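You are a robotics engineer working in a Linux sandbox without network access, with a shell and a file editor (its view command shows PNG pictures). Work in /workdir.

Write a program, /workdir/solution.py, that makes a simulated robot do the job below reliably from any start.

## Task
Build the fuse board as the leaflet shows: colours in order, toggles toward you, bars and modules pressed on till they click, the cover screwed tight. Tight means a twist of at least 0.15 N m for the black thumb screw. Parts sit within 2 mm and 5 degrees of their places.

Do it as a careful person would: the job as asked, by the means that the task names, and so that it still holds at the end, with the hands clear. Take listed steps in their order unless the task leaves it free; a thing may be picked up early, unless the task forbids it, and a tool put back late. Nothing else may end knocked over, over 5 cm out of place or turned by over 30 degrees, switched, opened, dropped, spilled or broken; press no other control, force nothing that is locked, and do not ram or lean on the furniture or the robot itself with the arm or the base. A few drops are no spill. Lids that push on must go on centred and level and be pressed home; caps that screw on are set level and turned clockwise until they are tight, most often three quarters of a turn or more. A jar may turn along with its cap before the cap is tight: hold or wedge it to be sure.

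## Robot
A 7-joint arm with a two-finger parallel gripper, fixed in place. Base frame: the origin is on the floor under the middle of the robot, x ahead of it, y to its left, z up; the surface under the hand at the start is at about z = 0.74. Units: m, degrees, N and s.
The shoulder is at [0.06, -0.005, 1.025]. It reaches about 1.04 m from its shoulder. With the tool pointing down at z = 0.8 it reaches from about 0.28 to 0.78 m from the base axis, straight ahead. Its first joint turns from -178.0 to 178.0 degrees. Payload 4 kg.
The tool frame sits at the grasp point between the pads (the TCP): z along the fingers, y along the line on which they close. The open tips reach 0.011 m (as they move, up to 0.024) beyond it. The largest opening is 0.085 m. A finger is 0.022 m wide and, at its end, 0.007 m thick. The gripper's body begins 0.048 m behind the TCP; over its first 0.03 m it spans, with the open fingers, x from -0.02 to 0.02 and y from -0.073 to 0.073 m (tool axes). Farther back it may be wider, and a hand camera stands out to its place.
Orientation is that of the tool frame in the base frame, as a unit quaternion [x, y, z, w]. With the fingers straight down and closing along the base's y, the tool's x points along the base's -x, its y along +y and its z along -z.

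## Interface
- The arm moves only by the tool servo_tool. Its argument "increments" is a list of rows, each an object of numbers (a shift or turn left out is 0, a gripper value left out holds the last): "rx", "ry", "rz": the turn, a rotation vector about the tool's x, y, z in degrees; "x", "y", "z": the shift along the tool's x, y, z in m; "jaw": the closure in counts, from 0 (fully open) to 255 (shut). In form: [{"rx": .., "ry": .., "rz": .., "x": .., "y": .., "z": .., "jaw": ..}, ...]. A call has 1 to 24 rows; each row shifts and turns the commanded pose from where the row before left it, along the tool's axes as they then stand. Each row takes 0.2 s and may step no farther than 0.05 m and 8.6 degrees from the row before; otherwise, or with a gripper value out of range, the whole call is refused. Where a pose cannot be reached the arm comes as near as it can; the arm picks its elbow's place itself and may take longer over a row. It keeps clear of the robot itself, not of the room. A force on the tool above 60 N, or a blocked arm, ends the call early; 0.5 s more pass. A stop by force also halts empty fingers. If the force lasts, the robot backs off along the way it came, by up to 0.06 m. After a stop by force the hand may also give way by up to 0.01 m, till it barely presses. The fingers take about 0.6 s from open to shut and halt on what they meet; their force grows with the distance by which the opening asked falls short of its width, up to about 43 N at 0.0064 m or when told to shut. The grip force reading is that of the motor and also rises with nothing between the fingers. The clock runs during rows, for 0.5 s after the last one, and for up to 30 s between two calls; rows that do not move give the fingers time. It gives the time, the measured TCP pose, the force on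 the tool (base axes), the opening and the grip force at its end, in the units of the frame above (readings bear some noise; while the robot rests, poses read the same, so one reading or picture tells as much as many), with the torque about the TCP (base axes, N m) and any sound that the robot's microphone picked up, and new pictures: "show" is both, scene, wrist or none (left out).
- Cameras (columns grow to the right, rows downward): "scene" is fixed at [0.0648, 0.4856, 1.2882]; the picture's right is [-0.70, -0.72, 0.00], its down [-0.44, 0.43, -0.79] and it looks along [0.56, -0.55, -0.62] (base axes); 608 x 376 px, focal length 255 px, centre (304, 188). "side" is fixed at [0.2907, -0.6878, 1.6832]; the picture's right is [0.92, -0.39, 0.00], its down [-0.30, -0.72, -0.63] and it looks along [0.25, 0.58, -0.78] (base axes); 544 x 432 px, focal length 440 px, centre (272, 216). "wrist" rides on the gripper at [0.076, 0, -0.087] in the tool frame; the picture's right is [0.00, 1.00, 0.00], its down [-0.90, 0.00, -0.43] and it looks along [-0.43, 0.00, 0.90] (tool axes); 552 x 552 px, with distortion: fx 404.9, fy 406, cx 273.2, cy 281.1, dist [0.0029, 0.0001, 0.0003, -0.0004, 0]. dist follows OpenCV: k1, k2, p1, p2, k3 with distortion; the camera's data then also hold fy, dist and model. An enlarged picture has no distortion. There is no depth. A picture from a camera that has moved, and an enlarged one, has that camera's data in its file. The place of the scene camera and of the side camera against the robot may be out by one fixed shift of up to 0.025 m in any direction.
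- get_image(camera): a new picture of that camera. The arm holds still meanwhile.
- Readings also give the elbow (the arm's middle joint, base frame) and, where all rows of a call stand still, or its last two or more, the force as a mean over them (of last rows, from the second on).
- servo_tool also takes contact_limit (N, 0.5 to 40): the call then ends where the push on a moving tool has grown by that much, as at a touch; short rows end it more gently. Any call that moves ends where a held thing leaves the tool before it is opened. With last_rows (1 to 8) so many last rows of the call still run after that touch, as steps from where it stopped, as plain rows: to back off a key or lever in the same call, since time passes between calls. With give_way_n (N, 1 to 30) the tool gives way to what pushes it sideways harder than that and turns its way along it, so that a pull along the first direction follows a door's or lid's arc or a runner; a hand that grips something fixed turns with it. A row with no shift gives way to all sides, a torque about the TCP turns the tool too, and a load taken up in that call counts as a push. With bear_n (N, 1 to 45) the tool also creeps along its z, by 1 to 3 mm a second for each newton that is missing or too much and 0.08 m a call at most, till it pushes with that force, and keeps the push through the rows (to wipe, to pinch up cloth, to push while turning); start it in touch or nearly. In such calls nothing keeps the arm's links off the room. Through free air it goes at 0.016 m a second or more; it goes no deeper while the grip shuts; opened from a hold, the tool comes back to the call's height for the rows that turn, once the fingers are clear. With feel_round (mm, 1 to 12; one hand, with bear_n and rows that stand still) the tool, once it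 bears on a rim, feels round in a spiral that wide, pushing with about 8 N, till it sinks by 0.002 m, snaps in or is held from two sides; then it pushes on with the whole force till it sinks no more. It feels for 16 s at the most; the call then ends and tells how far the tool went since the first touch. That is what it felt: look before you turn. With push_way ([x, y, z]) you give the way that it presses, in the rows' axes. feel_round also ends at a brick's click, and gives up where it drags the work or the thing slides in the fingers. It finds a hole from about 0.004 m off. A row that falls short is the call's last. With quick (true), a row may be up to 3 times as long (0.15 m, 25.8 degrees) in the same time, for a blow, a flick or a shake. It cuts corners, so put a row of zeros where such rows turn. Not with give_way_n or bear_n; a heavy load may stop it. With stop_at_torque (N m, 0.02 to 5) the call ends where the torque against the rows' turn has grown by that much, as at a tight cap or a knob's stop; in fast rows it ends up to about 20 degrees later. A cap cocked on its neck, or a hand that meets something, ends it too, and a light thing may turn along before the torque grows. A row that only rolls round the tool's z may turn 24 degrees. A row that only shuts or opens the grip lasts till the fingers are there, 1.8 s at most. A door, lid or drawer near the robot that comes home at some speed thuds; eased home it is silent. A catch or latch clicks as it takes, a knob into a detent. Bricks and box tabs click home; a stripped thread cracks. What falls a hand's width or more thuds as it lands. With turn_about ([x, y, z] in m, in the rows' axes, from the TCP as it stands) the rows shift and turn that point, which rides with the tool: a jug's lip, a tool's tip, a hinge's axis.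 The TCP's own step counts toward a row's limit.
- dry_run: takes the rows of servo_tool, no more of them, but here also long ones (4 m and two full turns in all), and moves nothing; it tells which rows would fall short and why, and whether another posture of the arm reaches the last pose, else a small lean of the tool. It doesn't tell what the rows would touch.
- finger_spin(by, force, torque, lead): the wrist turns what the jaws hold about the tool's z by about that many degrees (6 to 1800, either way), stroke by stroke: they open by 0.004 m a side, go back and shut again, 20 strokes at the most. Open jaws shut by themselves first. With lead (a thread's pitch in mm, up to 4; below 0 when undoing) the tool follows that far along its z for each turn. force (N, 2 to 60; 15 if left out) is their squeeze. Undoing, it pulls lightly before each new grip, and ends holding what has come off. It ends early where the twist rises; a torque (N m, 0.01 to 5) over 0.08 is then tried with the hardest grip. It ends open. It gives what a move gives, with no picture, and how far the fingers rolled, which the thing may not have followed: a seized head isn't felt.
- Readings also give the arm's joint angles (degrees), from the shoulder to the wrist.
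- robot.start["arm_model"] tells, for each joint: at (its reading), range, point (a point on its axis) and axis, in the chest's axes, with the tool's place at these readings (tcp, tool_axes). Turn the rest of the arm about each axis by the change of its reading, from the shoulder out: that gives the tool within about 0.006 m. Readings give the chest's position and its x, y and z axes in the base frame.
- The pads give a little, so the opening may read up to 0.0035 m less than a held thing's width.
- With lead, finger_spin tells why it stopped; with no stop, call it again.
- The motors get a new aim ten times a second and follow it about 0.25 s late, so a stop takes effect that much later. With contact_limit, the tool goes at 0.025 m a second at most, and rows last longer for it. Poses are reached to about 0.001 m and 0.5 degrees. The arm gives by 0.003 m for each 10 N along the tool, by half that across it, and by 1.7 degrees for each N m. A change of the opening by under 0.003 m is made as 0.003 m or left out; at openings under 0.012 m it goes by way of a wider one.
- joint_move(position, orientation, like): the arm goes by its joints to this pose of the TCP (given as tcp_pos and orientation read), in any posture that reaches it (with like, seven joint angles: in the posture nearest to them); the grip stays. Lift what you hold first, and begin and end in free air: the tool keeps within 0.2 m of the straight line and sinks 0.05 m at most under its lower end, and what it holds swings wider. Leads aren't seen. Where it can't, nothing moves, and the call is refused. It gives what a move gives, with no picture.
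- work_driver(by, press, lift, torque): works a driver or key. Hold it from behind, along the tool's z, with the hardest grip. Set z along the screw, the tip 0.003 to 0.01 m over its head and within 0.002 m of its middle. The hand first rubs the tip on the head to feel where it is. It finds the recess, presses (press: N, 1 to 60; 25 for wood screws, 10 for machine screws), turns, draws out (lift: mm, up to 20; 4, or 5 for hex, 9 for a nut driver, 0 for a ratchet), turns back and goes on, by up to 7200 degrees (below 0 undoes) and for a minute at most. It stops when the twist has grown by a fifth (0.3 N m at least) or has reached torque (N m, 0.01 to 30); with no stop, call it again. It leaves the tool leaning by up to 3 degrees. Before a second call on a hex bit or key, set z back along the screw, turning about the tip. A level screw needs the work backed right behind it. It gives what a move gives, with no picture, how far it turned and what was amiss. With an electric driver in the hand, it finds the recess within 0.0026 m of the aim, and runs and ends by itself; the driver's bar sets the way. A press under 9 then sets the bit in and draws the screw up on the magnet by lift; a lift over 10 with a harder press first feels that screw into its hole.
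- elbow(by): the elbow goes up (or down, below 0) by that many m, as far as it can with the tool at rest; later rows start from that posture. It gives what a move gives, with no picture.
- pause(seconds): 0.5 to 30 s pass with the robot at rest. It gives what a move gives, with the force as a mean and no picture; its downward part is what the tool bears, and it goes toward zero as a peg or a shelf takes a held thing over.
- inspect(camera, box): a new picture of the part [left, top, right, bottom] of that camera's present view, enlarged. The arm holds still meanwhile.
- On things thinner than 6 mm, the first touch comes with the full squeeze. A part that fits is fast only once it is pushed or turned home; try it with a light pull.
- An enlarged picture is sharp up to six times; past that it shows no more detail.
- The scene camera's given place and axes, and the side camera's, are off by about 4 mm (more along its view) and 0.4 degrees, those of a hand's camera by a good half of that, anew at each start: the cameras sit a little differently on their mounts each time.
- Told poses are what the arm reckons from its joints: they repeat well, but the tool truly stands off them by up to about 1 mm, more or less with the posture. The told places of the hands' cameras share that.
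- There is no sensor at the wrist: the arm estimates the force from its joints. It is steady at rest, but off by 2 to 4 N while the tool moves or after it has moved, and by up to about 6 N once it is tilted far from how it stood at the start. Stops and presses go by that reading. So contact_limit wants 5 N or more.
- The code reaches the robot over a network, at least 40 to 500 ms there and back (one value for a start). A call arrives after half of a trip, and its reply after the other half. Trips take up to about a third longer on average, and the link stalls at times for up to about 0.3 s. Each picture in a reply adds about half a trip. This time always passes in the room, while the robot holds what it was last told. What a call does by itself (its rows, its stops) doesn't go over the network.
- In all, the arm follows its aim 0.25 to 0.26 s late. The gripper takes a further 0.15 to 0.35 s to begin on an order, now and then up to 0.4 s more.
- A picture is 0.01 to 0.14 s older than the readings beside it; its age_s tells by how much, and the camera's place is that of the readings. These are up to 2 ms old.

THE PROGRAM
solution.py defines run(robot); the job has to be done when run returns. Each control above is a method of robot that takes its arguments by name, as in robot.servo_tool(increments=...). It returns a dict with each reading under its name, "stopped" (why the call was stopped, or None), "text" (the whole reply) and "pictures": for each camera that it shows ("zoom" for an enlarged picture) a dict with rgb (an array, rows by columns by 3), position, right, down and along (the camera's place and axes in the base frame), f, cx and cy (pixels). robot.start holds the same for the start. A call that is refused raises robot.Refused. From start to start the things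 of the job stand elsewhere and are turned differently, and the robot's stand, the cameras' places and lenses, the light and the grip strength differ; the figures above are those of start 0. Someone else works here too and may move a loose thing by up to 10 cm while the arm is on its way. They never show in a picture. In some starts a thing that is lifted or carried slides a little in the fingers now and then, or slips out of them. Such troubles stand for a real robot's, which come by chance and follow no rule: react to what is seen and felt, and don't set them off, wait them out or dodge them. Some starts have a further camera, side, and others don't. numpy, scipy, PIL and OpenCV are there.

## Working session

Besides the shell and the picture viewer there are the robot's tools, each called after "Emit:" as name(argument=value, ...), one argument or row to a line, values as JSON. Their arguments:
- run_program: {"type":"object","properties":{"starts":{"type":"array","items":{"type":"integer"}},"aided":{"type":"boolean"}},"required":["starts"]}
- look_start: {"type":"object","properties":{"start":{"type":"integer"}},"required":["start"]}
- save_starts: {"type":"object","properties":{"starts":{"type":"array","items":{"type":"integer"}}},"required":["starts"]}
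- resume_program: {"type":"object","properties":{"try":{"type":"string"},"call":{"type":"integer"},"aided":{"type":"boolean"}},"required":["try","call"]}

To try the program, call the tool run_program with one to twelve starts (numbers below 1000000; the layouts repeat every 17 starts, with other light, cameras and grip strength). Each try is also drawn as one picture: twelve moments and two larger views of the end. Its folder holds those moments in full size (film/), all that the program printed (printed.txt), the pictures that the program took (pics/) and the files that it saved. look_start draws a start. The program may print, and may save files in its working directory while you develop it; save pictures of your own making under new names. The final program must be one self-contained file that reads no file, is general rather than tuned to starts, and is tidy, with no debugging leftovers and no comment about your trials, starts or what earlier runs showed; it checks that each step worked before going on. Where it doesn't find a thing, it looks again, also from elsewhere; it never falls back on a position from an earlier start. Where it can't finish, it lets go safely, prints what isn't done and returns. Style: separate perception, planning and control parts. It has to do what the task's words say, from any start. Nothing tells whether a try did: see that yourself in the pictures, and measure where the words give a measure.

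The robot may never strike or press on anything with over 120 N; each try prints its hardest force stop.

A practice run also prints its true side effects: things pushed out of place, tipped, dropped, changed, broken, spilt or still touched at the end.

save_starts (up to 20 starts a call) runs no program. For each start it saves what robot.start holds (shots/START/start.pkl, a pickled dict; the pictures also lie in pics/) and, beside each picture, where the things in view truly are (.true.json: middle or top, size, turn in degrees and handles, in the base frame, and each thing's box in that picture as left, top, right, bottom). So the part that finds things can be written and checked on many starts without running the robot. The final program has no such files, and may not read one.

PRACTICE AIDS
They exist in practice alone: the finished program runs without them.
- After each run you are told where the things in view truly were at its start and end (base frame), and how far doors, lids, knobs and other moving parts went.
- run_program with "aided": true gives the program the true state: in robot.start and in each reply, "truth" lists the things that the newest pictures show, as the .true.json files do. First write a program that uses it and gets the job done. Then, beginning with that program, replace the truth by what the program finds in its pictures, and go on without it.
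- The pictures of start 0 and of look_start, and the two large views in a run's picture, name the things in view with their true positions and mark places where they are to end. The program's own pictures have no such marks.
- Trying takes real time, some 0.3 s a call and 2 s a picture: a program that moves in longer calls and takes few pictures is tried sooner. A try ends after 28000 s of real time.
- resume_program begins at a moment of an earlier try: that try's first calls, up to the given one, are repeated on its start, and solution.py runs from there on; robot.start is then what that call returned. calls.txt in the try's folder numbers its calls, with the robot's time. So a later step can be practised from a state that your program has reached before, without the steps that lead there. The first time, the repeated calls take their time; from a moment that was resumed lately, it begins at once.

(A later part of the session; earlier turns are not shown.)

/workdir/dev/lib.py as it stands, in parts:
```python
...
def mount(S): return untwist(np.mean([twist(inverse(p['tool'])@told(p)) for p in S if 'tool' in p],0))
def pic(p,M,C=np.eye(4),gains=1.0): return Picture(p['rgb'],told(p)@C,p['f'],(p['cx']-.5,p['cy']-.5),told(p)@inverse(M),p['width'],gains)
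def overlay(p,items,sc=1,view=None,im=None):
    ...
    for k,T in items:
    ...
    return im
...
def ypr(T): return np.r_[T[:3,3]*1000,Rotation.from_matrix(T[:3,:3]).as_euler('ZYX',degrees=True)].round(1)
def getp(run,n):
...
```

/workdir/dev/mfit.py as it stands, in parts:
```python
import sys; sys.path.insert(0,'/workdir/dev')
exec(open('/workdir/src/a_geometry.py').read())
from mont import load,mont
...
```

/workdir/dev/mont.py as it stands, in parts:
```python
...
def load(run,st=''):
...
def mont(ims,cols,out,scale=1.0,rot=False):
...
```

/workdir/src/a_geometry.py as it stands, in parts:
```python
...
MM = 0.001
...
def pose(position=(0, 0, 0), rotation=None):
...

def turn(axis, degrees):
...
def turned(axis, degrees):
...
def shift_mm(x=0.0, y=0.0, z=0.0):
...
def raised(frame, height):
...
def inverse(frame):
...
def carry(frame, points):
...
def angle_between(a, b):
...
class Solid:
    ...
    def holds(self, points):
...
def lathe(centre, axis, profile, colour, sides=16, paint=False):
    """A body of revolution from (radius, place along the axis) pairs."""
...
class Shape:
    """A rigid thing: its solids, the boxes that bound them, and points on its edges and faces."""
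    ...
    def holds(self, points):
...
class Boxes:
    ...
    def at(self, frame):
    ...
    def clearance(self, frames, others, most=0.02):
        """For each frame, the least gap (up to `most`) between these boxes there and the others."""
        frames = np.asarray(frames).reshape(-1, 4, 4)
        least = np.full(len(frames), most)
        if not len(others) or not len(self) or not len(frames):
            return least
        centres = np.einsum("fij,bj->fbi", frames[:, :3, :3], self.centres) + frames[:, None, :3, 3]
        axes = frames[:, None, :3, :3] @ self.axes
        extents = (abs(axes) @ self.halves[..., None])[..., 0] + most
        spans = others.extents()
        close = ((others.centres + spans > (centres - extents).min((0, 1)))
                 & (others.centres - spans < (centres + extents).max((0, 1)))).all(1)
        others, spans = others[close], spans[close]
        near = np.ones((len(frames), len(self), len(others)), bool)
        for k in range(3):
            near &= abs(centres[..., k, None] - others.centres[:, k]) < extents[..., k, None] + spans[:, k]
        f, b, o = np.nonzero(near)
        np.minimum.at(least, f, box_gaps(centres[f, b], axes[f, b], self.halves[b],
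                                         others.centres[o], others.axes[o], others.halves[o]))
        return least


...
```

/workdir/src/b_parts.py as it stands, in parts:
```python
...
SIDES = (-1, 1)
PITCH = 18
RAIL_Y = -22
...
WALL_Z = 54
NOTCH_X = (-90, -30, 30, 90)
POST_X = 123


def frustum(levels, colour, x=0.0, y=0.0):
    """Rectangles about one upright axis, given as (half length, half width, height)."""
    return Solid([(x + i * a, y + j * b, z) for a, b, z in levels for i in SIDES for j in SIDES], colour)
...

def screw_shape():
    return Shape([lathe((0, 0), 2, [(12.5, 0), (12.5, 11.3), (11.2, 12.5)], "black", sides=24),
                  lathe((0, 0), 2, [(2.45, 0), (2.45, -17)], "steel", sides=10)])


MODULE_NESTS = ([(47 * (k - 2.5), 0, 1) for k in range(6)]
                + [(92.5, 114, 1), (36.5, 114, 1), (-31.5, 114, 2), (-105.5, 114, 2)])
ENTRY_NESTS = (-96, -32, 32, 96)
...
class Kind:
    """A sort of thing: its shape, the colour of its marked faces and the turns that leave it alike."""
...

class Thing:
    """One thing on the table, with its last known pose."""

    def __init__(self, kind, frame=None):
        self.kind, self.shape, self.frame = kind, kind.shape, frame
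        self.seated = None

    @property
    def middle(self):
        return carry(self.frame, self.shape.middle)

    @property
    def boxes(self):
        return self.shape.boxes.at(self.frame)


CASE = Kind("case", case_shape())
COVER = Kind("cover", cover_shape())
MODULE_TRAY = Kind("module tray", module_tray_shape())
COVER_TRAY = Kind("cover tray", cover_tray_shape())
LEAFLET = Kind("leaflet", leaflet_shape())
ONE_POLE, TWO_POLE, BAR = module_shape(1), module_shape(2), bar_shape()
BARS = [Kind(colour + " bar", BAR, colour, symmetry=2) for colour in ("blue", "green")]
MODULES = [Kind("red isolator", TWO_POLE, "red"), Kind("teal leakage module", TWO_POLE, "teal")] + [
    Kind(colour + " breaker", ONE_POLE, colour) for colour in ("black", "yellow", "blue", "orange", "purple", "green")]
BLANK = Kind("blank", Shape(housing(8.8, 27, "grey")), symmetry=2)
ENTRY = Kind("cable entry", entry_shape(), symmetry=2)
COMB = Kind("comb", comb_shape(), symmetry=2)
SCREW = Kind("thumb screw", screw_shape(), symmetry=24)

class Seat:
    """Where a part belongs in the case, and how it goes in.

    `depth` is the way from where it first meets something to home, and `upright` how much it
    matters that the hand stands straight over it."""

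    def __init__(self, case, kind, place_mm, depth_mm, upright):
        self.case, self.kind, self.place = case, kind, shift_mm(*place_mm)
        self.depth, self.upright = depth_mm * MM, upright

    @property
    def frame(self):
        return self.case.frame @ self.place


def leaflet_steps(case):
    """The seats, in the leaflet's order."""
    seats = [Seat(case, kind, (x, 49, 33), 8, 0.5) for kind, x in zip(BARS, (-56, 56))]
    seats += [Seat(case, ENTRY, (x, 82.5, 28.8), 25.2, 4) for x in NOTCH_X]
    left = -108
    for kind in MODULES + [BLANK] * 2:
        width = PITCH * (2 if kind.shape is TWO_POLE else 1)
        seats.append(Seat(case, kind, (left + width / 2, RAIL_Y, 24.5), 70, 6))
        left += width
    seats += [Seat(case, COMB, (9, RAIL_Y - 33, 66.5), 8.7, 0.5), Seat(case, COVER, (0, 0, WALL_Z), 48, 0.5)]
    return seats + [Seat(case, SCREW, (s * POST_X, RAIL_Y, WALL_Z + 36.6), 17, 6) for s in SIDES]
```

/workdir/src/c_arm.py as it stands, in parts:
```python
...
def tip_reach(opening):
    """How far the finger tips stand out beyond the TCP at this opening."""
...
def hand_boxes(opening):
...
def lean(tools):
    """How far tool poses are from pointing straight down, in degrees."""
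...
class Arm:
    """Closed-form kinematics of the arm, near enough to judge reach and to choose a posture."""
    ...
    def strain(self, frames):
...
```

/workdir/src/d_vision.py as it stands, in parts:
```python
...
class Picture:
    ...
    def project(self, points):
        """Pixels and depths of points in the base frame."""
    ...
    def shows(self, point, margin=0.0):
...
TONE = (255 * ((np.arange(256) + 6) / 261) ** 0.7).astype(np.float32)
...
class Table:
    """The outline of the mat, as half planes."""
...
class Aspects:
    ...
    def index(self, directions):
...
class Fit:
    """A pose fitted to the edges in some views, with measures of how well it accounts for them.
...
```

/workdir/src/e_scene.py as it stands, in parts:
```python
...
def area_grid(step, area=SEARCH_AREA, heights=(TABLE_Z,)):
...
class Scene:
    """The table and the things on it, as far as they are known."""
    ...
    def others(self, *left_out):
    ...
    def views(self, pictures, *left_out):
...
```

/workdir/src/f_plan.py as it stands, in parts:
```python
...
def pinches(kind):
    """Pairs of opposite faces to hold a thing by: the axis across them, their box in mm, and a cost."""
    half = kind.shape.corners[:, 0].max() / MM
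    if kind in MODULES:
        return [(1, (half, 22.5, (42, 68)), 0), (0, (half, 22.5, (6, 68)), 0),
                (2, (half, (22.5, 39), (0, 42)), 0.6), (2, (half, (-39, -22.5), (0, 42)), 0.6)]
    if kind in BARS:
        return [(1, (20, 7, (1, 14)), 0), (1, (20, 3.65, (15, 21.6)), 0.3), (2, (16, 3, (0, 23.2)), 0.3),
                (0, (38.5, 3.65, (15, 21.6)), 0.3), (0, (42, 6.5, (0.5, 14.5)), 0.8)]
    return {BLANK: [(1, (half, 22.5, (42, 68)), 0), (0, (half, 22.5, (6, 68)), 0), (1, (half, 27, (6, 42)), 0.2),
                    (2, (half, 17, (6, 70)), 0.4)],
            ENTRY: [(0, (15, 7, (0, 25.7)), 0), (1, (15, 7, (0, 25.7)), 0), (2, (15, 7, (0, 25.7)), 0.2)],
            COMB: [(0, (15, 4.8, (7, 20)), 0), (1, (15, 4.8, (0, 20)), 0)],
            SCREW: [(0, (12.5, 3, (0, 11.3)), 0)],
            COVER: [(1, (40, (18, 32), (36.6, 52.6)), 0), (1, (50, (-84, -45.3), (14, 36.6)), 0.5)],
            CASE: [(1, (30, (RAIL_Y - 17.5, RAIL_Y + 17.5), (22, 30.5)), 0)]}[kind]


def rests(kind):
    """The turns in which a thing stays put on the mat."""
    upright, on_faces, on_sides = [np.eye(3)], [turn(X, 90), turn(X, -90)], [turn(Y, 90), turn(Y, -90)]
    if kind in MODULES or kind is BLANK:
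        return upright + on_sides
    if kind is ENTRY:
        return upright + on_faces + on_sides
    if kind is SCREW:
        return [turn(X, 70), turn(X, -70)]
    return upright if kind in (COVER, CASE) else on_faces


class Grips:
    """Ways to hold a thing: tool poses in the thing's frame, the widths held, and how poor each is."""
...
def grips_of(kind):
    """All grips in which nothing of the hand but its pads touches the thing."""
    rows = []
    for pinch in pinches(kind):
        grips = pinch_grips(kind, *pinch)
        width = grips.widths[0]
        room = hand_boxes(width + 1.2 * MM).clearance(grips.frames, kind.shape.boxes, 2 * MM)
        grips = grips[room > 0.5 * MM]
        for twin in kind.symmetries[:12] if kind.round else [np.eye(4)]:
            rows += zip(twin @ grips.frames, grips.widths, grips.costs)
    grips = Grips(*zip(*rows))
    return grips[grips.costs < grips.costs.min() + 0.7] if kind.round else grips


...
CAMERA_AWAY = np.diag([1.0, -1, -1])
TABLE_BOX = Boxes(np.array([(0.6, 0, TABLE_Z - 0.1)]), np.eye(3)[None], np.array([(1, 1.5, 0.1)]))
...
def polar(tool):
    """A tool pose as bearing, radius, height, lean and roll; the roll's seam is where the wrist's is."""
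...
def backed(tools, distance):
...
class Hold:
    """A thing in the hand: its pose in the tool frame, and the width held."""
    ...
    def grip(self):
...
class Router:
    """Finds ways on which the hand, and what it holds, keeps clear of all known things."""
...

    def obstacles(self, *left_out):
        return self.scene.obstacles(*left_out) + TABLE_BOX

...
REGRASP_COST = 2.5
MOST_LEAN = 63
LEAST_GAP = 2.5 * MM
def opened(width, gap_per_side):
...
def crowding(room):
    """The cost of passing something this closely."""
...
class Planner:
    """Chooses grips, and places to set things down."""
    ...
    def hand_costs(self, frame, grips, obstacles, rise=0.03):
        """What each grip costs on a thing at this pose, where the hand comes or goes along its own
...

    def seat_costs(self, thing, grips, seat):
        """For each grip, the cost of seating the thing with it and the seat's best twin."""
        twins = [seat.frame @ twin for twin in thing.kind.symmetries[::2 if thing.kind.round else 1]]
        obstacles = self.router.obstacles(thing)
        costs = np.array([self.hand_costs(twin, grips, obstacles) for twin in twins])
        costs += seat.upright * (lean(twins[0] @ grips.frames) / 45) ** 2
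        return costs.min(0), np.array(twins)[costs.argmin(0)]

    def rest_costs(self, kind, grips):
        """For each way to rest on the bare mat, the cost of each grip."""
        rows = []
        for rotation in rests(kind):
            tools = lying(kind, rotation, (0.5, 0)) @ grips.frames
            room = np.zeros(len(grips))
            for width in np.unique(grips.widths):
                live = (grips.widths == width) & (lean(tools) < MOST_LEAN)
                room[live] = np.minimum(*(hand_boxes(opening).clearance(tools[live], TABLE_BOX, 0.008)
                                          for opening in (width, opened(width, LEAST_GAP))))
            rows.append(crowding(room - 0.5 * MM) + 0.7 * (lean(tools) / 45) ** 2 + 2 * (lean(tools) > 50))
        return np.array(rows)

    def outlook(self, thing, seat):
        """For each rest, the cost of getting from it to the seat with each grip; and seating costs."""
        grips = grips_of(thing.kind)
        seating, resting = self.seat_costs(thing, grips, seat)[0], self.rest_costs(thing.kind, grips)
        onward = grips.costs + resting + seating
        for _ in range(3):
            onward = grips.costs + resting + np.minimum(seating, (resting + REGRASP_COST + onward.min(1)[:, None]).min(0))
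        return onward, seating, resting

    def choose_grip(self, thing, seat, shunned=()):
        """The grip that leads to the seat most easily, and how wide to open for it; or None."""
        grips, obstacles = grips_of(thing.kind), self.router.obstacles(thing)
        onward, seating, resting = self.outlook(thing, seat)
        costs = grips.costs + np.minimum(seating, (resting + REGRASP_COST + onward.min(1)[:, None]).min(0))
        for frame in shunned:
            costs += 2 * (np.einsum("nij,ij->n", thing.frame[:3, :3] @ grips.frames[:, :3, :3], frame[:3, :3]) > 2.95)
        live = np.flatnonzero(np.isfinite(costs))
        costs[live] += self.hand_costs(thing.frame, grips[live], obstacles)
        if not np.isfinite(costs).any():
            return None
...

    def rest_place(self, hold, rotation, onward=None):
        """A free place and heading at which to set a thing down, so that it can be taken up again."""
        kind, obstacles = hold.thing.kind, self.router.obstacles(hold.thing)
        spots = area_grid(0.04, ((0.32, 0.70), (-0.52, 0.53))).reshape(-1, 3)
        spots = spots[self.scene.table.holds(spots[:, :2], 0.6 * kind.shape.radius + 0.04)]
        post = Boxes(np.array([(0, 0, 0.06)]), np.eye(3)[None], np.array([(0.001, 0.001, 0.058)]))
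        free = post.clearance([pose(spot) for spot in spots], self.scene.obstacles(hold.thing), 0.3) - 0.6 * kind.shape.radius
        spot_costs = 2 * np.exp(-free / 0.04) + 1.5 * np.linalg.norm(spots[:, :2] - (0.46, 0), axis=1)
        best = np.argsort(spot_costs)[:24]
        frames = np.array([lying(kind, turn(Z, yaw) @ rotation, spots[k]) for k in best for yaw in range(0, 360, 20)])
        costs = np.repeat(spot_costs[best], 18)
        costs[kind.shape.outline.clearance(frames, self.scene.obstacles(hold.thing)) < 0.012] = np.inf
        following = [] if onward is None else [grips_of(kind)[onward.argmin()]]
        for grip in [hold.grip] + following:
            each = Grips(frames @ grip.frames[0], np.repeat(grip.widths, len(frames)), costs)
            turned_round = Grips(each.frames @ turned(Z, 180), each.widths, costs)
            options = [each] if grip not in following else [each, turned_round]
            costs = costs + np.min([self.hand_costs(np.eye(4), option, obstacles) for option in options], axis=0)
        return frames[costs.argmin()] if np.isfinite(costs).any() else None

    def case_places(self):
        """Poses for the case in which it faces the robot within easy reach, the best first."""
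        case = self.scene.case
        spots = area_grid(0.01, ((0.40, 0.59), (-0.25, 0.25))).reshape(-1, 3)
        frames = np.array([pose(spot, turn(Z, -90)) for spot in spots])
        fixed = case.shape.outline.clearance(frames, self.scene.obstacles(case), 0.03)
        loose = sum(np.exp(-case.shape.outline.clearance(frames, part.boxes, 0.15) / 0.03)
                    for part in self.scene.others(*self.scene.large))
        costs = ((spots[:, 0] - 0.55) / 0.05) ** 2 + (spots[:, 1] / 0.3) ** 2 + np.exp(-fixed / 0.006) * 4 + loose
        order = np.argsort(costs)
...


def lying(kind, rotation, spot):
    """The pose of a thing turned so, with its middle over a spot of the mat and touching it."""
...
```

```bash
cd /workdir; cat > /tmp/s.py <<'E'
exec(open('/workdir/dev/lib.py').read())
ims=[]
for n in sorted(int(f.split('/')[-1][:-4]) for f in glob.glob('/workdir/runs/014_start25/p/49*.pkl'))[:3]:
    p,sc=getp('014',n); ims.append(cv2.LUT(p.rgb,TONE.astype(np.uint8))[126:426,126:426])
for st,k in ((30,0),(18,1),(22,1),(29,0),(32,1)):
    S=load('0',f'start{st}'); M=mount(S); F=pickle.load(open(f'/workdir/dev/frames/frames{st}.pkl','rb')); c=carry(F[-2+k],SCREW.shape.middle)
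    P=[pic(p,M) for p in S[1:12]]; P=[p for p in P if p.shows(c,-0.02)]; P.sort(key=lambda p:np.linalg.norm(p.eye-c))
    for p in (P[0],P[-1]):
        u,d=p.project(c); ims.append(cv2.resize(cv2.getRectSubPix(cv2.LUT(p.rgb,TONE.astype(np.uint8)),(70,70),tuple(u)),(300,300),interpolation=cv2.INTER_CUBIC))
mont(ims,5,'/workdir/v/a.png',0.8)
E
python /tmp/s.py
```

```text
(no output)
```

View /workdir/v/a.png

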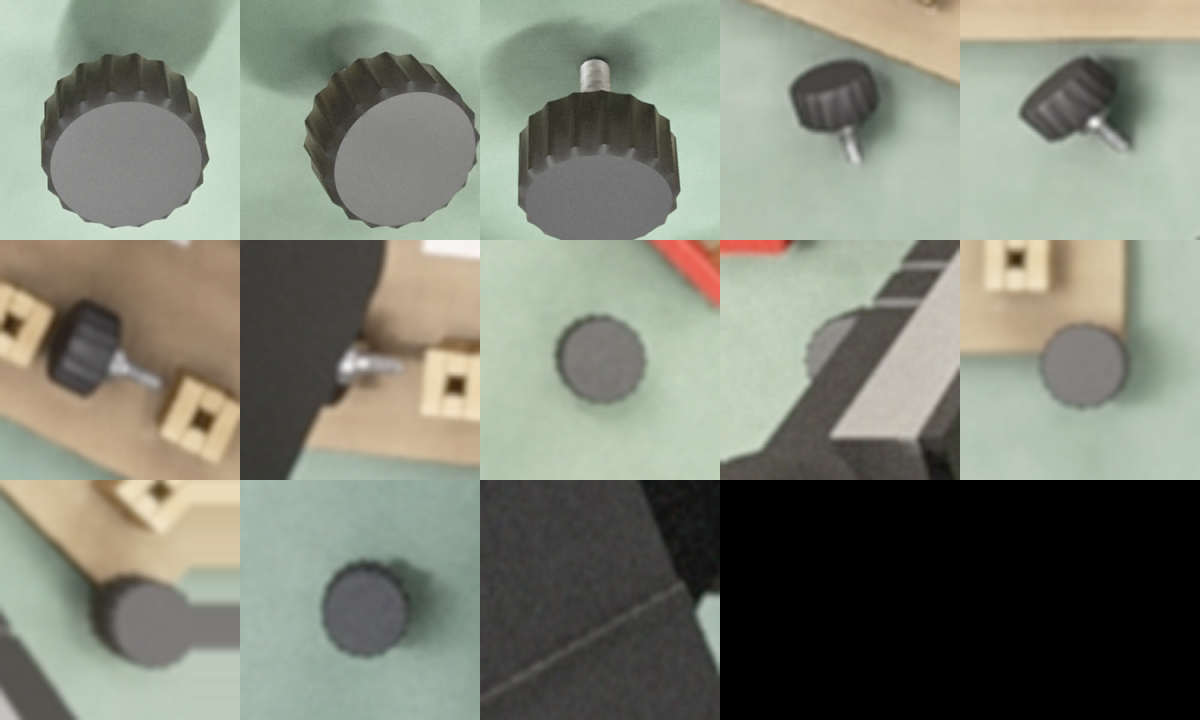

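```bash
cd /workdir; cat > /tmp/s.py <<'E'
exec(open('/workdir/dev/lib.py').read())
N=sorted(int(f.split('/')[-1][:-4]) for f in glob.glob('/workdir/runs/014_start25/p/49*.pkl')); print(N)
sets=[('014',N),('016',[517,520,522]),('018',[635,637,639])]; D=[]
for run,ns in sets:
    P=[getp(run,n) for n in ns]; sc=P[-1][1]; th=min([t for t in sc.things if t.kind is SCREW],key=lambda t:np.linalg.norm(t.middle-P[0][0].eye))
    g=pose(th.frame[:3,3]+(0,0,-0.004 if run!='018' else -0.009)); D.append(([p for p,_ in P],sc.views([p for p,_ in P],th),g))
def kind(v):
    R,r,c,H,rb,cb=v
    return Kind('s',Shape([lathe((0,0),2,[(rb,16.5-H),(R,16.5-H+cb),(R,16.5-c),(r,16.5)],'black',sides=24),lathe((0,0),2,[(4.3,0),(4.3,16.5-H)],'steel',sides=12),lathe((0,0),2,[(2.45,0),(2.45,-13)],'steel',sides=10)],1.2*MM),symmetry=24)
def score(v,show=False):
    k=kind(v); F=[Fit(k,g,V,np.array([.02,.02,.02,.01,.01,.001])) for P,V,g in D]
    if show:
        for f in F: print(ypr(f.frame),round(f.support,2))
        mont([overlay(p,[(k,f.frame)],1)[126:426,126:426] for (P,V,g),f in zip(D,F) for p in P[:3]],3,'/workdir/v/a.png',1.1)
    return sum(f.support for f in F)
v=np.array([12.3,11,0.8,12.5,11.5,0.8]); best=score(v)
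for it,st in enumerate((0.5,0.3,0.2)):
    for i in range(6):
        for s in (1,-1):
            while True:
                w=v.copy(); w[i]+=s*st
                if w[2]<0.1 or w[5]<0.1 or w[1]>w[0]-.1 or w[4]>w[0]-.05: break
                q=score(w)
                if q>best: best,v=q,w
                else: break
    print(v,best)
score(v,True)
E
time python /tmp/s.py
```

```text
[491, 493, 495, 498]
[12.8 11.5  1.8 12.5 10.5  0.8] 1.9899951289662872
[12.8 11.5  2.1 12.5 10.2  0.8] 1.9954900952026682
[12.8 11.5  1.9 12.5 10.4  0.8] 1.9974422916942738
[428.6 179.6 754.8   0.    0.1  -0.2] 0.65
[519.4 101.7 837.2  -0.    0.1   0. ] 0.68
[518.2 102.3 832.5  -0.   -0.   -0. ] 0.67
real	0m5.453s
user	0m5.335s
sys	0m0.116s
```

View /workdir/v/a.png

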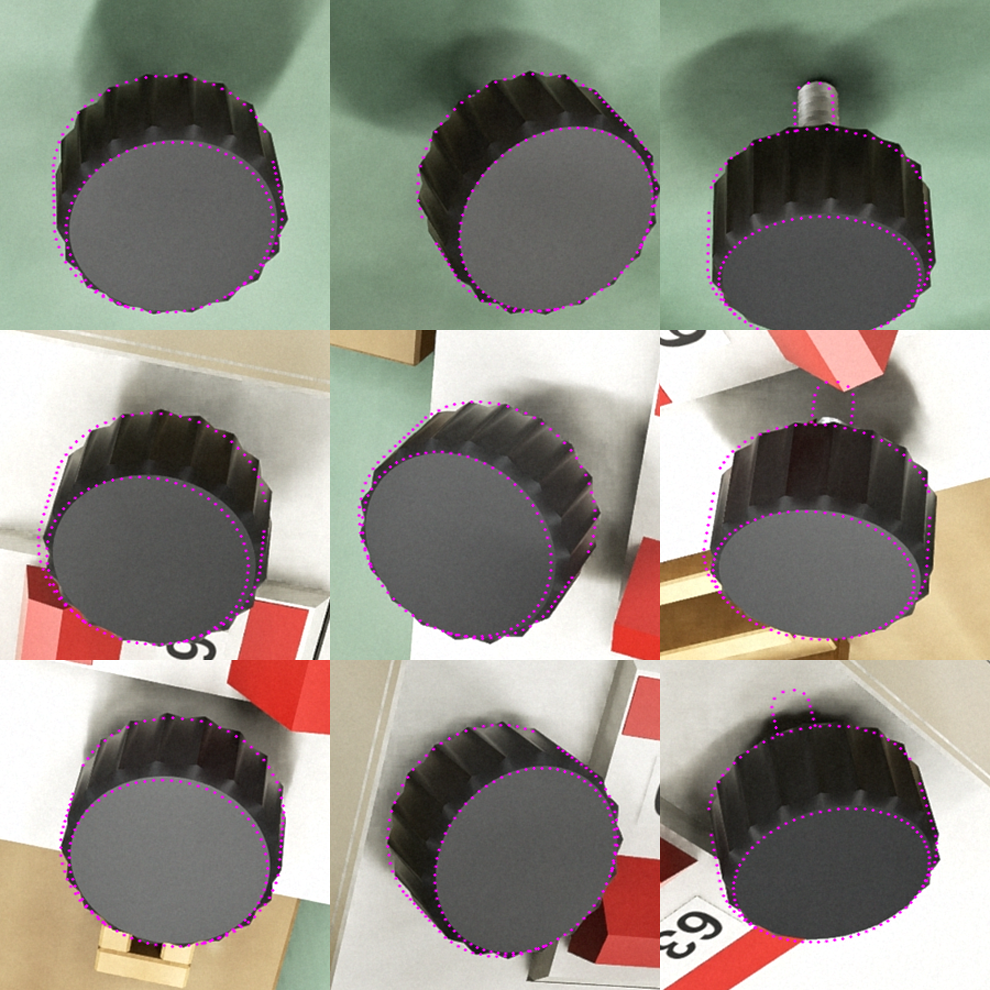

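```bash
cd /workdir; python - <<'E'
import re
p='/workdir/src/b_parts.py'; s=open(p).read()
a=s.index('def screw_shape'); b=s.index('MODULE_NESTS')
s=s[:a]+'''def screw_shape():
    return Shape([lathe((0, 0), 2, [(11.3, 5), (12.7, 5.8), (12.7, 15.7), (11.5, 17.5)], "black", sides=24),
                  lathe((0, 0), 2, [(4.3, 0), (4.3, 5)], "steel", sides=12),
                  lathe((0, 0), 2, [(2.45, 0), (2.45, -13.3)], "steel", sides=10)], 1.5 * MM)


'''+s[b:]
open(p,'w').write(s)
E
grep -E "refine comb|refine cover" runs/014_start25/log.txt | cut -c1-200; grep -E "tray" runs/012_start25/log.txt runs/011_start25/log.txt | cut -c1-200
cat > /tmp/s.py <<'E'
exec(open('/workdir/dev/lib.py').read())
ims=[]
for st in range(17,34):
    sc=Scene(); F=pickle.load(open(f'/workdir/dev/frames/frames{st}.pkl','rb'))
    im=np.full((300,230,3),255,np.uint8)
    for t,f in zip(sc.things,F):
        t.frame=f
        if f is None: continue
        c=carry(f,t.shape.hull)[:,:2]; u=np.c_[(c[:,0]-0.2)*250,(0.56-c[:,1])*250].astype(np.float32)
        col={CASE:(255,0,0),COVER:(0,0,255),SCREW:(0,0,0),COMB:(200,0,100)}.get(t.kind,(0,140,0) if t in sc.parts else (150,120,50))
        cv2.polylines(im,[(cv2.convexHull(u)*8).astype(np.int32)],True,col,1,cv2.LINE_AA,3)
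    cv2.putText(im,str(st%17),(2,15),0,0.5,(0,0,0),1); ims.append(im)
    mt=carry(sc.module_tray.frame,MODULE_TRAY.shape.hull); ct=carry(sc.cover_tray.frame,COVER_TRAY.shape.hull)
    print(st%17,'gap',round((mt[:,1].min()-ct[:,1].max())*1000),'mid',round((mt[:,1].min()+ct[:,1].max())*500),'tray x',round(mt[:,0].min()*1000),round(ct[:,0].min()*1000),end=' | ')
mont(ims,6,'/workdir/v/a.png')
E
python /tmp/s.py
```

```text
 refine comb [432, 435, 437] [518.5 347.5 759.7  89.9   0.    0.5] -> [518.7 347.8 759.2  90.   -0.   -1. ] sight2.8 agr0.86 new0.79 sup0.55 mk1.00
 refine cover [463, 465, 467] [ 684.  -333.   749.9  -90.     0.     0. ] -> [ 684.3 -332.6  749.8  -90.    -0.    -0. ] sight3.0 agr0.86 new0.78 sup0.79 mk1.00
runs/012_start25/log.txt:   module tray [604.1 291.9 740.5 -89.9  -0.    0. ]
runs/012_start25/log.txt:   cover tray [ 553.6 -332.9  741.3  -90.1    0.     0. ]
0 gap 334 mid -68 tray x 541 532 | 1 gap 320 mid -130 tray x 518 537 | 2 gap 341 mid -22 tray x 490 487 | 3 gap 345 mid -122 tray x 491 488 | 4 gap 346 mid -73 tray x 491 492 | 5 gap 343 mid 29 tray x 440 438 | 6 gap 341 mid -70 tray x 542 537 | 7 gap 316 mid -33 tray x 532 536 | 8 gap 341 mid -21 tray x 491 487 | 9 gap 338 mid -19 tray x 491 494 | 10 gap 341 mid -119 tray x 441 436 | 11 gap 341 mid -70 tray x 542 537 | 12 gap 341 mid -121 tray x 491 487 | 13 gap 340 mid -21 tray x 491 486 | 14 gap 341 mid -170 tray x 441 435 | 15 gap 341 mid -20 tray x 442 439 | 16 gap 337 mid -72 tray x 541 536 | 
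```

View /workdir/v/a.png

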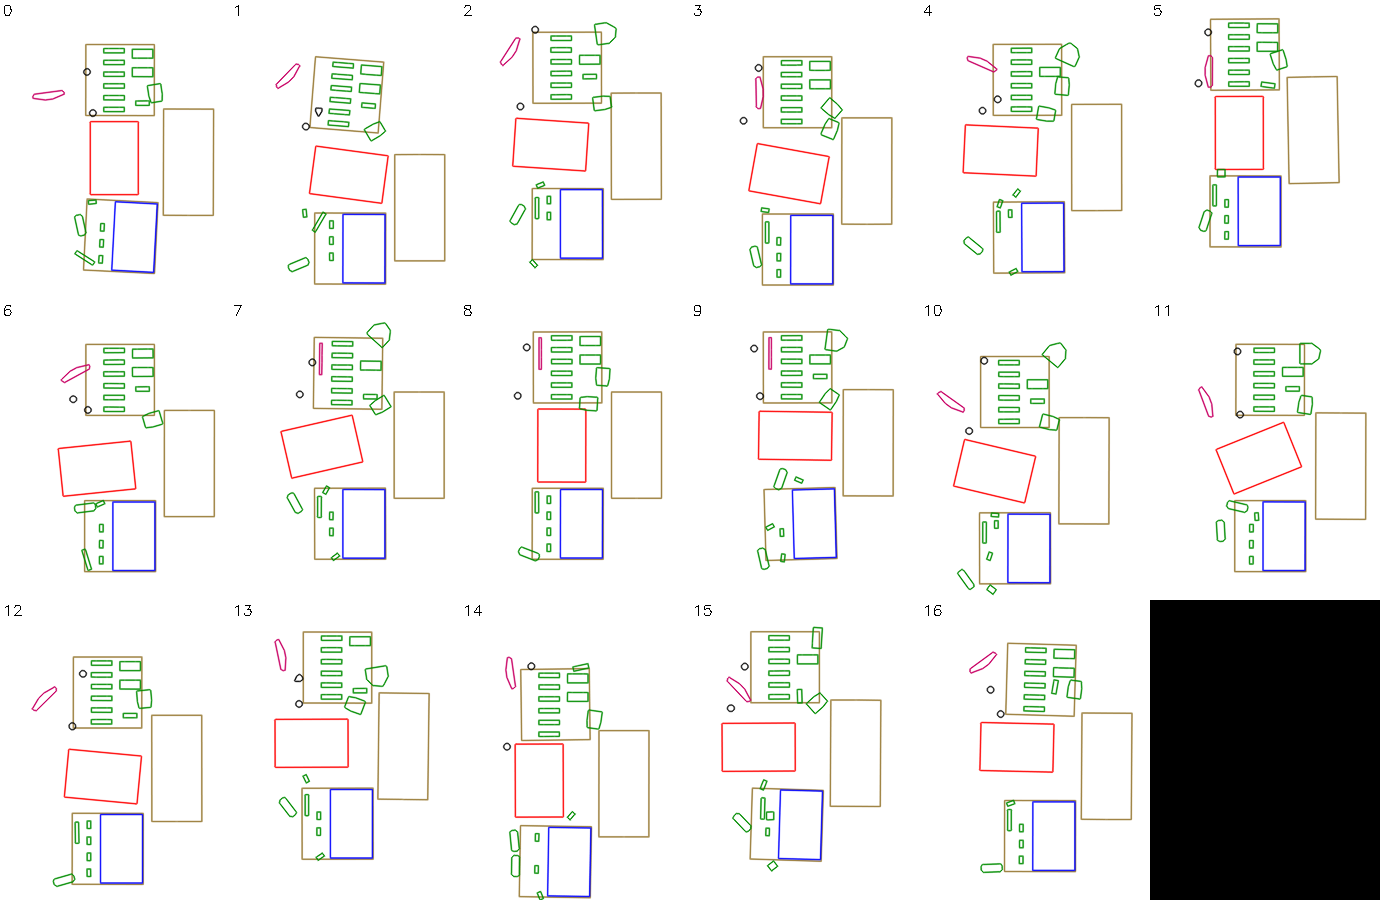

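```bash
cd /workdir; cp -r src /tmp/src_bak1; python - <<'E'
def sub(p,a,b,cnt=1):
    s=open(p).read(); assert a in s,(p,a); open(p,'w').write(s.replace(a,b,cnt))
def between(p,a,b,new):
    s=open(p).read(); i=s.index(a); j=s.index(b,i) if b else len(s); open(p,'w').write(s[:i]+new+s[j:])
G='/workdir/src/a_geometry.py'; B='/workdir/src/b_parts.py'; F='/workdir/src/f_plan.py'
sub(G,'''        if not len(others) or not len(self) or not len(frames):
            return least
''','''        if not len(others) or not len(self) or not len(frames):
            return least
        if len(frames) > 400:
            return np.concatenate([self.clearance(frames[k:k + 400], others, most) for k in range(0, len(frames), 400)])
''')
between(B,'class Thing:','CASE = Kind','''class Thing:
    """One thing on the table, with its last known pose, and its seat once it is fitted."""

    def __init__(self, kind):
        self.kind, self.shape = kind, kind.shape
        self.frame = self.seat = self.last_seen = None

    @property
    def middle(self):
        return carry(self.frame, self.shape.middle)

    @property
    def boxes(self):
        return self.shape.boxes.at(self.frame)

    def lose(self):
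        self.last_seen, self.frame, self.seat = self.middle, None, None


''')
between(B,'class Seat:',None,'''class Seat:
    """Where a part belongs on another thing, and how it goes in.

    It may meet something from `depth` above home on, and slides freely to below `catch`; there a
    push of `force` clicks it home. `upright` is how much it matters that the hand stands straight."""

    def __init__(self, base, kind, place_mm, depth_mm, catch_mm, force=0, upright=0.5):
        self.base, self.kind, self.place = base, kind, shift_mm(*place_mm)
        self.depth, self.catch, self.force, self.upright = depth_mm * MM, catch_mm * MM, force, upright

    @property
    def frame(self):
        return self.base.frame @ self.place

    def twins(self):
        """The poses in which the part looks right here, in the frame of the base."""
        return [self.place @ twin for twin in self.kind.symmetries[::3 if self.kind.round else 1]]


def leaflet_seats(case):
    """The seats in the case, in the leaflet's order."""
    seats = [Seat(case, kind, (x, 49, 33), 8, 3, force=26) for kind, x in zip(BARS, (-56, 56))]
    seats += [Seat(case, ENTRY, (x, 82.5, 27.8), 26.2, 2, upright=4) for x in NOTCH_X]
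    left = -108
    for kind in MODULES + [BLANK] * 2:
        width = PITCH * (2 if kind.shape is TWO_POLE else 1)
        seats.append(Seat(case, kind, (left + width / 2, RAIL_Y, 24.5), 70, 7.5, force=28, upright=6))
        left += width
    seats += [Seat(case, COMB, (9, RAIL_Y - 33, 66.5), 8.7, 3, force=24, upright=6),
              Seat(case, COVER, (0, 0, WALL_Z), 48, 2)]
    return seats + [Seat(case, SCREW, (s * POST_X, RAIL_Y, WALL_Z + 36.6), 13.3, 7.3, upright=1.5) for s in SIDES]


def comb_stand(module_tray):
    """The slot in the tray that holds the comb upright."""
    return Seat(module_tray, COMB, (-56, -86, 18), 7, 3)
''')
sub(F,"SCREW: [(0, (12.5, 3, (0, 11.3)), 0)],","SCREW: [(0, (12.5, 4, (5.8, 15.7)), 0)],")
sub(F,"return [turn(X, 70), turn(X, -70)]","return [turn(X, 66), turn(X, 90)]")
between(F,'''        for twin in kind.symmetries[:12] if kind.round''','\n\n\n# ====','''        if kind.round:
            grips = grips[grips.costs < grips.costs.min() + 1.3]
        for twin in kind.symmetries[:12] if kind.round else [np.eye(4)]:
            rows += zip(twin @ grips.frames, grips.widths, grips.costs)
    return Grips(*zip(*rows))''')
between(F,'    def seat_costs','    def rest_place','''    def seat_costs(self, thing, grips, seat):
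        """For each grip, the cost of seating the thing with it, and which twin of the seat suits it."""
        twins, obstacles = seat.base.frame @ np.array(seat.twins()), self.router.obstacles(thing)
        costs = np.array([self.hand_costs(twin, grips, obstacles) for twin in twins])
        costs += seat.upright * (lean(twins[0] @ grips.frames) / 45) ** 2
        return costs.min(0), costs.argmin(0)

    def stands(self, kind):
        """Seats in which a thing that cannot stand by itself may wait to be taken another way."""
        tray = self.scene.module_tray
        return [comb_stand(tray)] if kind is COMB and tray.frame is not None else []

    def rest_costs(self, thing, grips):
        """For each way to rest on the bare mat, and then for each stand, the cost of each grip."""
        rows = []
        for rotation in rests(thing.kind):
            tools = lying(thing.kind, rotation, (0.5, 0)) @ grips.frames
            room = np.zeros(len(grips))
            for width in np.unique(grips.widths):
                live = (grips.widths == width) & (lean(tools) < MOST_LEAN)
                room[live] = np.minimum(*(hand_boxes(opening).clearance(tools[live], TABLE_BOX, 0.008)
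                                          for opening in (width, opened(width, LEAST_GAP))))
            rows.append(crowding(room - 0.5 * MM) + 0.7 * (lean(tools) / 45) ** 2 + 2 * (lean(tools) > 50))
        return np.array(rows + [self.seat_costs(thing, grips, stand)[0] for stand in self.stands(thing.kind)])

    def outlook(self, thing, seat):
        """The cost of getting to the seat: from each rest by each grip, and from each grip in the hand."""
        grips = grips_of(thing.kind)
        seating, resting = self.seat_costs(thing, grips, seat)[0], self.rest_costs(thing, grips)
        from_hand = seating
        for _ in range(4):
            from_rest = grips.costs + resting + from_hand
            from_hand = np.minimum(seating, (resting + REGRASP_COST + from_rest.min(1)[:, None]).min(0))
        return from_rest, from_hand

    def choose_grip(self, thing, onward, shunned=()):
        """The grip whose own cost and `onward` cost are least, or None. Tool poses that have failed are shunned."""
        grips = grips_of(thing.kind)
        costs = grips.costs + onward
        live = np.flatnonzero(np.isfinite(costs))
        costs[live] += self.hand_costs(thing.frame, grips[live], self.router.obstacles(thing))
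        tools = thing.frame @ grips.frames
        for tool in shunned:
            alike = np.einsum("nij,ij->n", tools[:, :3, :3], tool[:3, :3]) > 2.96
            costs += 1.5 * (alike & (np.linalg.norm(tools[:, :3, 3] - tool[:3, 3], axis=1) < 0.03))
        return grips[costs.argmin()] if np.isfinite(costs).any() else None

    def widest(self, tool, width, thing):
        """How far the fingers may open round a thing without coming near others."""
        tools, obstacles = [backed(tool, distance) for distance in (0, 0.012, 0.035)], self.router.obstacles(thing)
        openings = [opened(width, gap_mm * MM) for gap_mm in (LEAST_GAP / MM, 4, 6, 8)]
        rooms = [hand_boxes(opening).clearance(tools, obstacles, 3 * MM).min() for opening in openings]
        return max(opening for opening, room in zip(openings, rooms) if room >= rooms[0] - 0.2 * MM)

    def destination(self, hold, seat, from_rest):
        """Where to take a held thing: a seat and the pose on its base, or None and a pose on the mat."""
        thing, turns = hold.thing, rests(hold.thing.kind)
        costs = np.r_[self.rest_costs(thing, hold.grip)[:, 0] + REGRASP_COST + from_rest.min(1) + 0.5,
                      self.seat_costs(thing, hold.grip, seat)[0]]
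        for k in np.argsort(costs)[:np.isfinite(costs).sum()]:
            if k >= len(turns):
                chosen = (self.stands(thing.kind) + [seat])[k - len(turns)]
                return chosen, chosen.twins()[self.seat_costs(thing, hold.grip, chosen)[1][0]]
            frame = self.rest_place(hold, turns[k], from_rest[k])
            if frame is not None:
                return None, frame
        return None, self.any_rest(hold)

    def any_rest(self, hold):
        """A place on the mat for a held thing, at worst as it hangs from an upright hand."""
        rotations = rests(hold.thing.kind) + [CAMERA_AWAY @ hold.frame[:3, :3]]
        return next((frame for frame in (self.rest_place(hold, r) for r in rotations) if frame is not None), None)

''')
between(F,'    def case_places','def lying','''    def case_place(self):
        """The pose for the case in which it faces the robot best within easy reach, or None."""
        case = self.scene.case
        spots = area_grid(0.01, ((0.42, 0.62), (-0.25, 0.15))).reshape(-1, 3)
        spots = spots[self.scene.table.holds(spots[:, :2], 0.11)]
        askew = np.repeat((0, 6, -6, 12, -12, 20, -20, 35, -35, 60, -60, 90, -90), len(spots))
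        frames = np.array([pose(spot, turn(Z, -90 + angle)) for angle, spot in zip(askew, itertools.cycle(spots))])
        room = case.shape.outline.clearance(frames, self.scene.obstacles(case), 0.03)
        frames, askew, room = frames[room > 6 * MM], askew[room > 6 * MM], room[room > 6 * MM]
        loose = sum(np.exp(-case.shape.outline.clearance(frames, part.shape.outline.at(part.frame), 0.12) / 0.025)
                    for part in self.scene.loose())
        costs = (((frames[:, 0, 3] - 0.52) / 0.06) ** 2 + (frames[:, 1, 3] / 0.3) ** 2 + abs(askew) / 8
                 + 4 * np.exp(-room / 0.006) + 2 * loose)
        return frames[costs.argmin()] if len(frames) else None

    def pressing_pose(self, thing, seat):
        """The tool pose in which the shut fingers lie on top of a part that is home, or None."""
        top = {BLANK: (0, 0, 70), COMB: (0, -4, 20)}.get(thing.kind, (0, 9, 70) if thing.kind in MODULES else (0, 0, 23.2))
        tools = np.array([seat.frame @ shift_mm(*top) @ pose(tip_reach(0) * Z, CAMERA_AWAY) @ turned(Z, roll)
                          for roll in (0, 90, 180, 270)])
        costs = self.arm.strain(tools) + crowding(hand_boxes(0.0).clearance(
            raised(tools, 2 * MM), self.router.obstacles(thing), 0.008))
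        return tools[costs.argmin()] if np.isfinite(costs).any() else None

    def stroke(self, screw, axis, height):
        """How to turn a screw that stands so high over home: the tool pose, and the rolls free from it."""
        rolls, obstacles, strokes = np.arange(-240, 241, 4), self.router.obstacles(screw), []
        for depth in (10 * MM, 6.5 * MM):
            tool = axis @ pose((0, 0, KNOB_TOP + height - depth + tip_reach(KNOB_WIDTH)), CAMERA_AWAY)
            tools = np.array([tool @ turned(Z, roll) for roll in rolls])
            wrist = np.degrees(polar(tool)[5]) + rolls
            free = ((hand_boxes(opened(KNOB_WIDTH, 3.5 * MM)).clearance(tools, obstacles) > 0.8 * MM)
                    & (abs(wrist) < 125) & np.isfinite(self.arm.strain(tools)))
            runs = ndimage.label(free)[0]
            strokes += [(tool, rolls[runs == run].min(), rolls[runs == run].max()) for run in range(1, runs.max() + 1)]
        return max(strokes, key=lambda stroke: stroke[2] - stroke[1], default=None)


''')
sub(B,"POST_X = 123\n","POST_X = 123\nKNOB_TOP = 17.5 * MM\nKNOB_WIDTH = 25 * MM\nTHREAD_PITCH = 0.8 * MM\n")
E='/workdir/src/e_scene.py'
sub(E,'''    def obstacles(self''','''    def loose(self, *left_out):
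        return [t for t in self.parts if t.frame is not None and t.seat is None and t not in left_out]

    def obstacles(self''')
E
cat > dev/t_plan.py <<'E'
exec(open('/workdir/dev/lib.py').read())
def scene(st):
    sc=Scene(); F=pickle.load(open(f'/workdir/dev/frames/frames{st}.pkl','rb'))
    for t,f in zip(sc.things,F):
        t.frame=f
        if t.kind is SCREW and f is not None:
            t.frame=f@shift_mm(0,0,-4.3)
            if f[2,2]<-0.5: t.frame=pose((*f[:2,3],0.7533))
    sc.table=Table([(0.26,-0.7),(0.26,0.55),(1,0.55),(1,-0.7)]); return sc
def desc(T): v=polar(T); return f'r{v[1]:.2f} l{lean(T):.0f} o{math.degrees(v[5]):.0f}'
if __name__=='__main__':
  start=pickle.load(open('/workdir/shots/0/start.pkl','rb')); arm=Arm(start)
  for st in eval(sys.argv[1]):
    sc=scene(st); ro=Router(arm,sc); pl=Planner(ro); t0=time.time()
    pc=pl.case_place(); print(st%17,'case',ypr(sc.case.frame)[[0,1,3]],'->',ypr(pc)[[0,1,3]],round(time.time()-t0,1)); sc.case.frame=pc
    for seat in leaflet_seats(sc.case):
        th=next(t for t in sc.things if t.kind is seat.kind and not t.seat); line=''; t0=time.time(); n=0
        if th.frame is None: th.seat=seat; continue
        line=f'{th.kind.name[:9]} {(th.middle[:2]*1000).round().astype(int)} t{angle_between(th.frame[:3,2],Z):.0f}: '
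        fr,fh=pl.outlook(th,seat); odd=False
        for n in range(5):
            g=pl.choose_grip(th,fh)
            if g is None: line+='NO GRIP'; n=9; break
            line+=f'[w{g.widths[0]*1000:.0f} c{g.costs[0]:.1f} {desc(th.frame@g.frames[0])}'
            h=Hold(th,inverse(g.frames[0]),g.widths[0]); s,f=pl.destination(h,seat,fr)
            if f is None: line+='NO DEST'; n=9; break
            if s: f=s.base.frame@f
            line+=f' > {"seat" if s is seat else "stand" if s else "mat"} {desc(f@g.frames[0])}] '; th.frame=f
            if s is seat: odd=lean(f@g.frames[0])>20; break
        th.frame=seat.frame; th.seat=seat
        want=sys.argv[2] if len(sys.argv)>2 else None
        if (want and (want=='all' or any(w in th.kind.name for w in want.split(',')) and (n>0 or odd))) or n>2: print('   ',line,round(time.time()-t0,1))
E
(python dev/t_plan.py "range(17,26)" comb,screw,isol,teal,cover > /tmp/p1.txt 2>&1 & python dev/t_plan.py "range(26,34)" comb,screw,isol,teal,cover > /tmp/p2.txt 2>&1; wait); cat /tmp/p1.txt /tmp/p2.txt
```

```text
0 case [655.4 -70.9 -90. ] -> [520. -70. -90.] 0.2
    teal leak [768 273] t1: [w36 c0.3 r0.75 l16 o21 > mat r0.47 l15 o-81] [w45 c0.3 r0.47 l0 o10 > seat r0.44 l0 o88]  1.3
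    comb [393 178] t91: NO GRIP 0.8
    cover [ 736 -386] t0: [w14 c0.7 r0.79 l45 o-114 > seat r0.49 l45 o-95]  0.6
Traceback (most recent call last):
  File "/workdir/dev/t_plan.py", line 20, in <module>
    fr,fh=pl.outlook(th,seat); odd=False
          ~~~~~~~~~~^^^^^^^^^
  File "/workdir/src/f_plan.py", line 303, in outlook
    grips = grips_of(thing.kind)
  File "/workdir/src/f_plan.py", line 92, in grips_of
    grips = grips[grips.costs < grips.costs.min() + 1.3]
                                ~~~~~~~~~~~~~~~^^
ValueError: zero-size array to reduction operation minimum which has no identity
9 case [619.7  18.7  -0.8] -> [420. -30. -90.] 0.3
    red isola [785 399] t102: [w45 c1.3 r0.84 l33 o35 > mat r0.62 l45 o99] [w45 c0.4 r0.62 l60 o-83 > seat r0.34 l30 o97]  1.3
Traceback (most recent call last):
  File "/workdir/dev/t_plan.py", line 20, in <module>
    fr,fh=pl.outlook(th,seat); odd=False
          ~~~~~~~~~~^^^^^^^^^
  File "/workdir/src/f_plan.py", line 303, in outlook
    grips = grips_of(thing.kind)
  File "/workdir/src/f_plan.py", line 92, in grips_of
    grips = grips[grips.costs < grips.costs.min() + 1.3]
                                ~~~~~~~~~~~~~~~^^
ValueError: zero-size array to reduction operation minimum which has no identity
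```

```bash
cd /workdir; sed -i 's/SCREW: \[(0, (12.5, 4, (5.8, 15.7)), 0)\]/SCREW: [(0, (12.7, 4, (5.8, 15.7)), 0)]/' src/f_plan.py; sed -i 's/KNOB_WIDTH = 25 \* MM/KNOB_WIDTH = 25.4 * MM/' src/b_parts.py
cat > /tmp/s.py <<'E'
__name__='x'; exec(open('/workdir/dev/t_plan.py').read())
start=pickle.load(open('/workdir/shots/0/start.pkl','rb')); arm=Arm(start)
sc=scene(17); ro=Router(arm,sc); pl=Planner(ro); sc.case.frame=pl.case_place(); th=sc.comb; seat=leaflet_seats(sc.case)[16]
G=grips_of(COMB); R=pl.rest_costs(th,G); print(len(G),np.isfinite(R).sum(1),len(grips_of(SCREW)))
S=pl.seat_costs(th,G,seat)[0]
ang=np.degrees(np.arctan2(G.frames[:,1,2],-G.frames[:,2,2])).round(); cam=np.sign(G.frames[:,1,0]*G.frames[:,2,2]-G.frames[:,2,0]*G.frames[:,1,2])
for a in range(-90,91,15):
  for c in (1,-1):
    m=(ang==a)&(G.widths==0.03)&(cam==c)
    if m.any(): print(a,c,m.sum(),G.costs[m].min().round(1),(R[:,m]+G.costs[m]).min(1),(S[m]+G.costs[m]).min().round(1))
E
python /tmp/s.py
```

```text
5292 [ 73  73 188] 20952
-90 1 10 1.3 [2.08  inf  inf] inf
-90 -1 10 1.3 [2.08  inf  inf] inf
-75 1 14 1.3 [2.71  inf  inf] inf
-75 -1 14 1.3 [2.71  inf  inf] inf
-60 1 19 1.3 [3.15  inf  inf] inf
-60 -1 19 1.3 [3.15  inf  inf] inf
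-45 1 32 1.2 [3.1 inf inf] 9.3
-45 -1 32 1.2 [3.1 inf inf] 8.0
-30 1 36 1.1 [inf inf inf] 5.1
-30 -1 36 1.1 [5.74  inf  inf] 4.1
-15 1 37 1.0 [inf inf 2.6] 2.0
-15 -1 37 1.0 [ inf  inf 2.38] 1.8
0 1 36 0.9 [ inf  inf 2.05] 0.9
0 -1 36 0.9 [ inf  inf 1.91] 0.9
15 1 37 1.0 [ inf  inf 2.61] 1.8
15 -1 37 1.0 [ inf  inf 2.56] 2.0
30 1 36 1.1 [ inf 5.91  inf] 4.1
30 -1 36 1.1 [inf inf inf] 5.1
45 1 31 1.2 [ inf 3.23  inf] 8.0
45 -1 31 1.2 [ inf 3.23  inf] 9.3
60 1 19 1.3 [inf 3.2 inf] inf
60 -1 19 1.3 [inf 3.2 inf] inf
75 1 14 1.3 [ inf 2.85  inf] inf
75 -1 14 1.3 [ inf 2.85  inf] inf
90 1 15 1.0 [ inf 1.79  inf] inf
90 -1 15 1.0 [ inf 1.79  inf] inf
```

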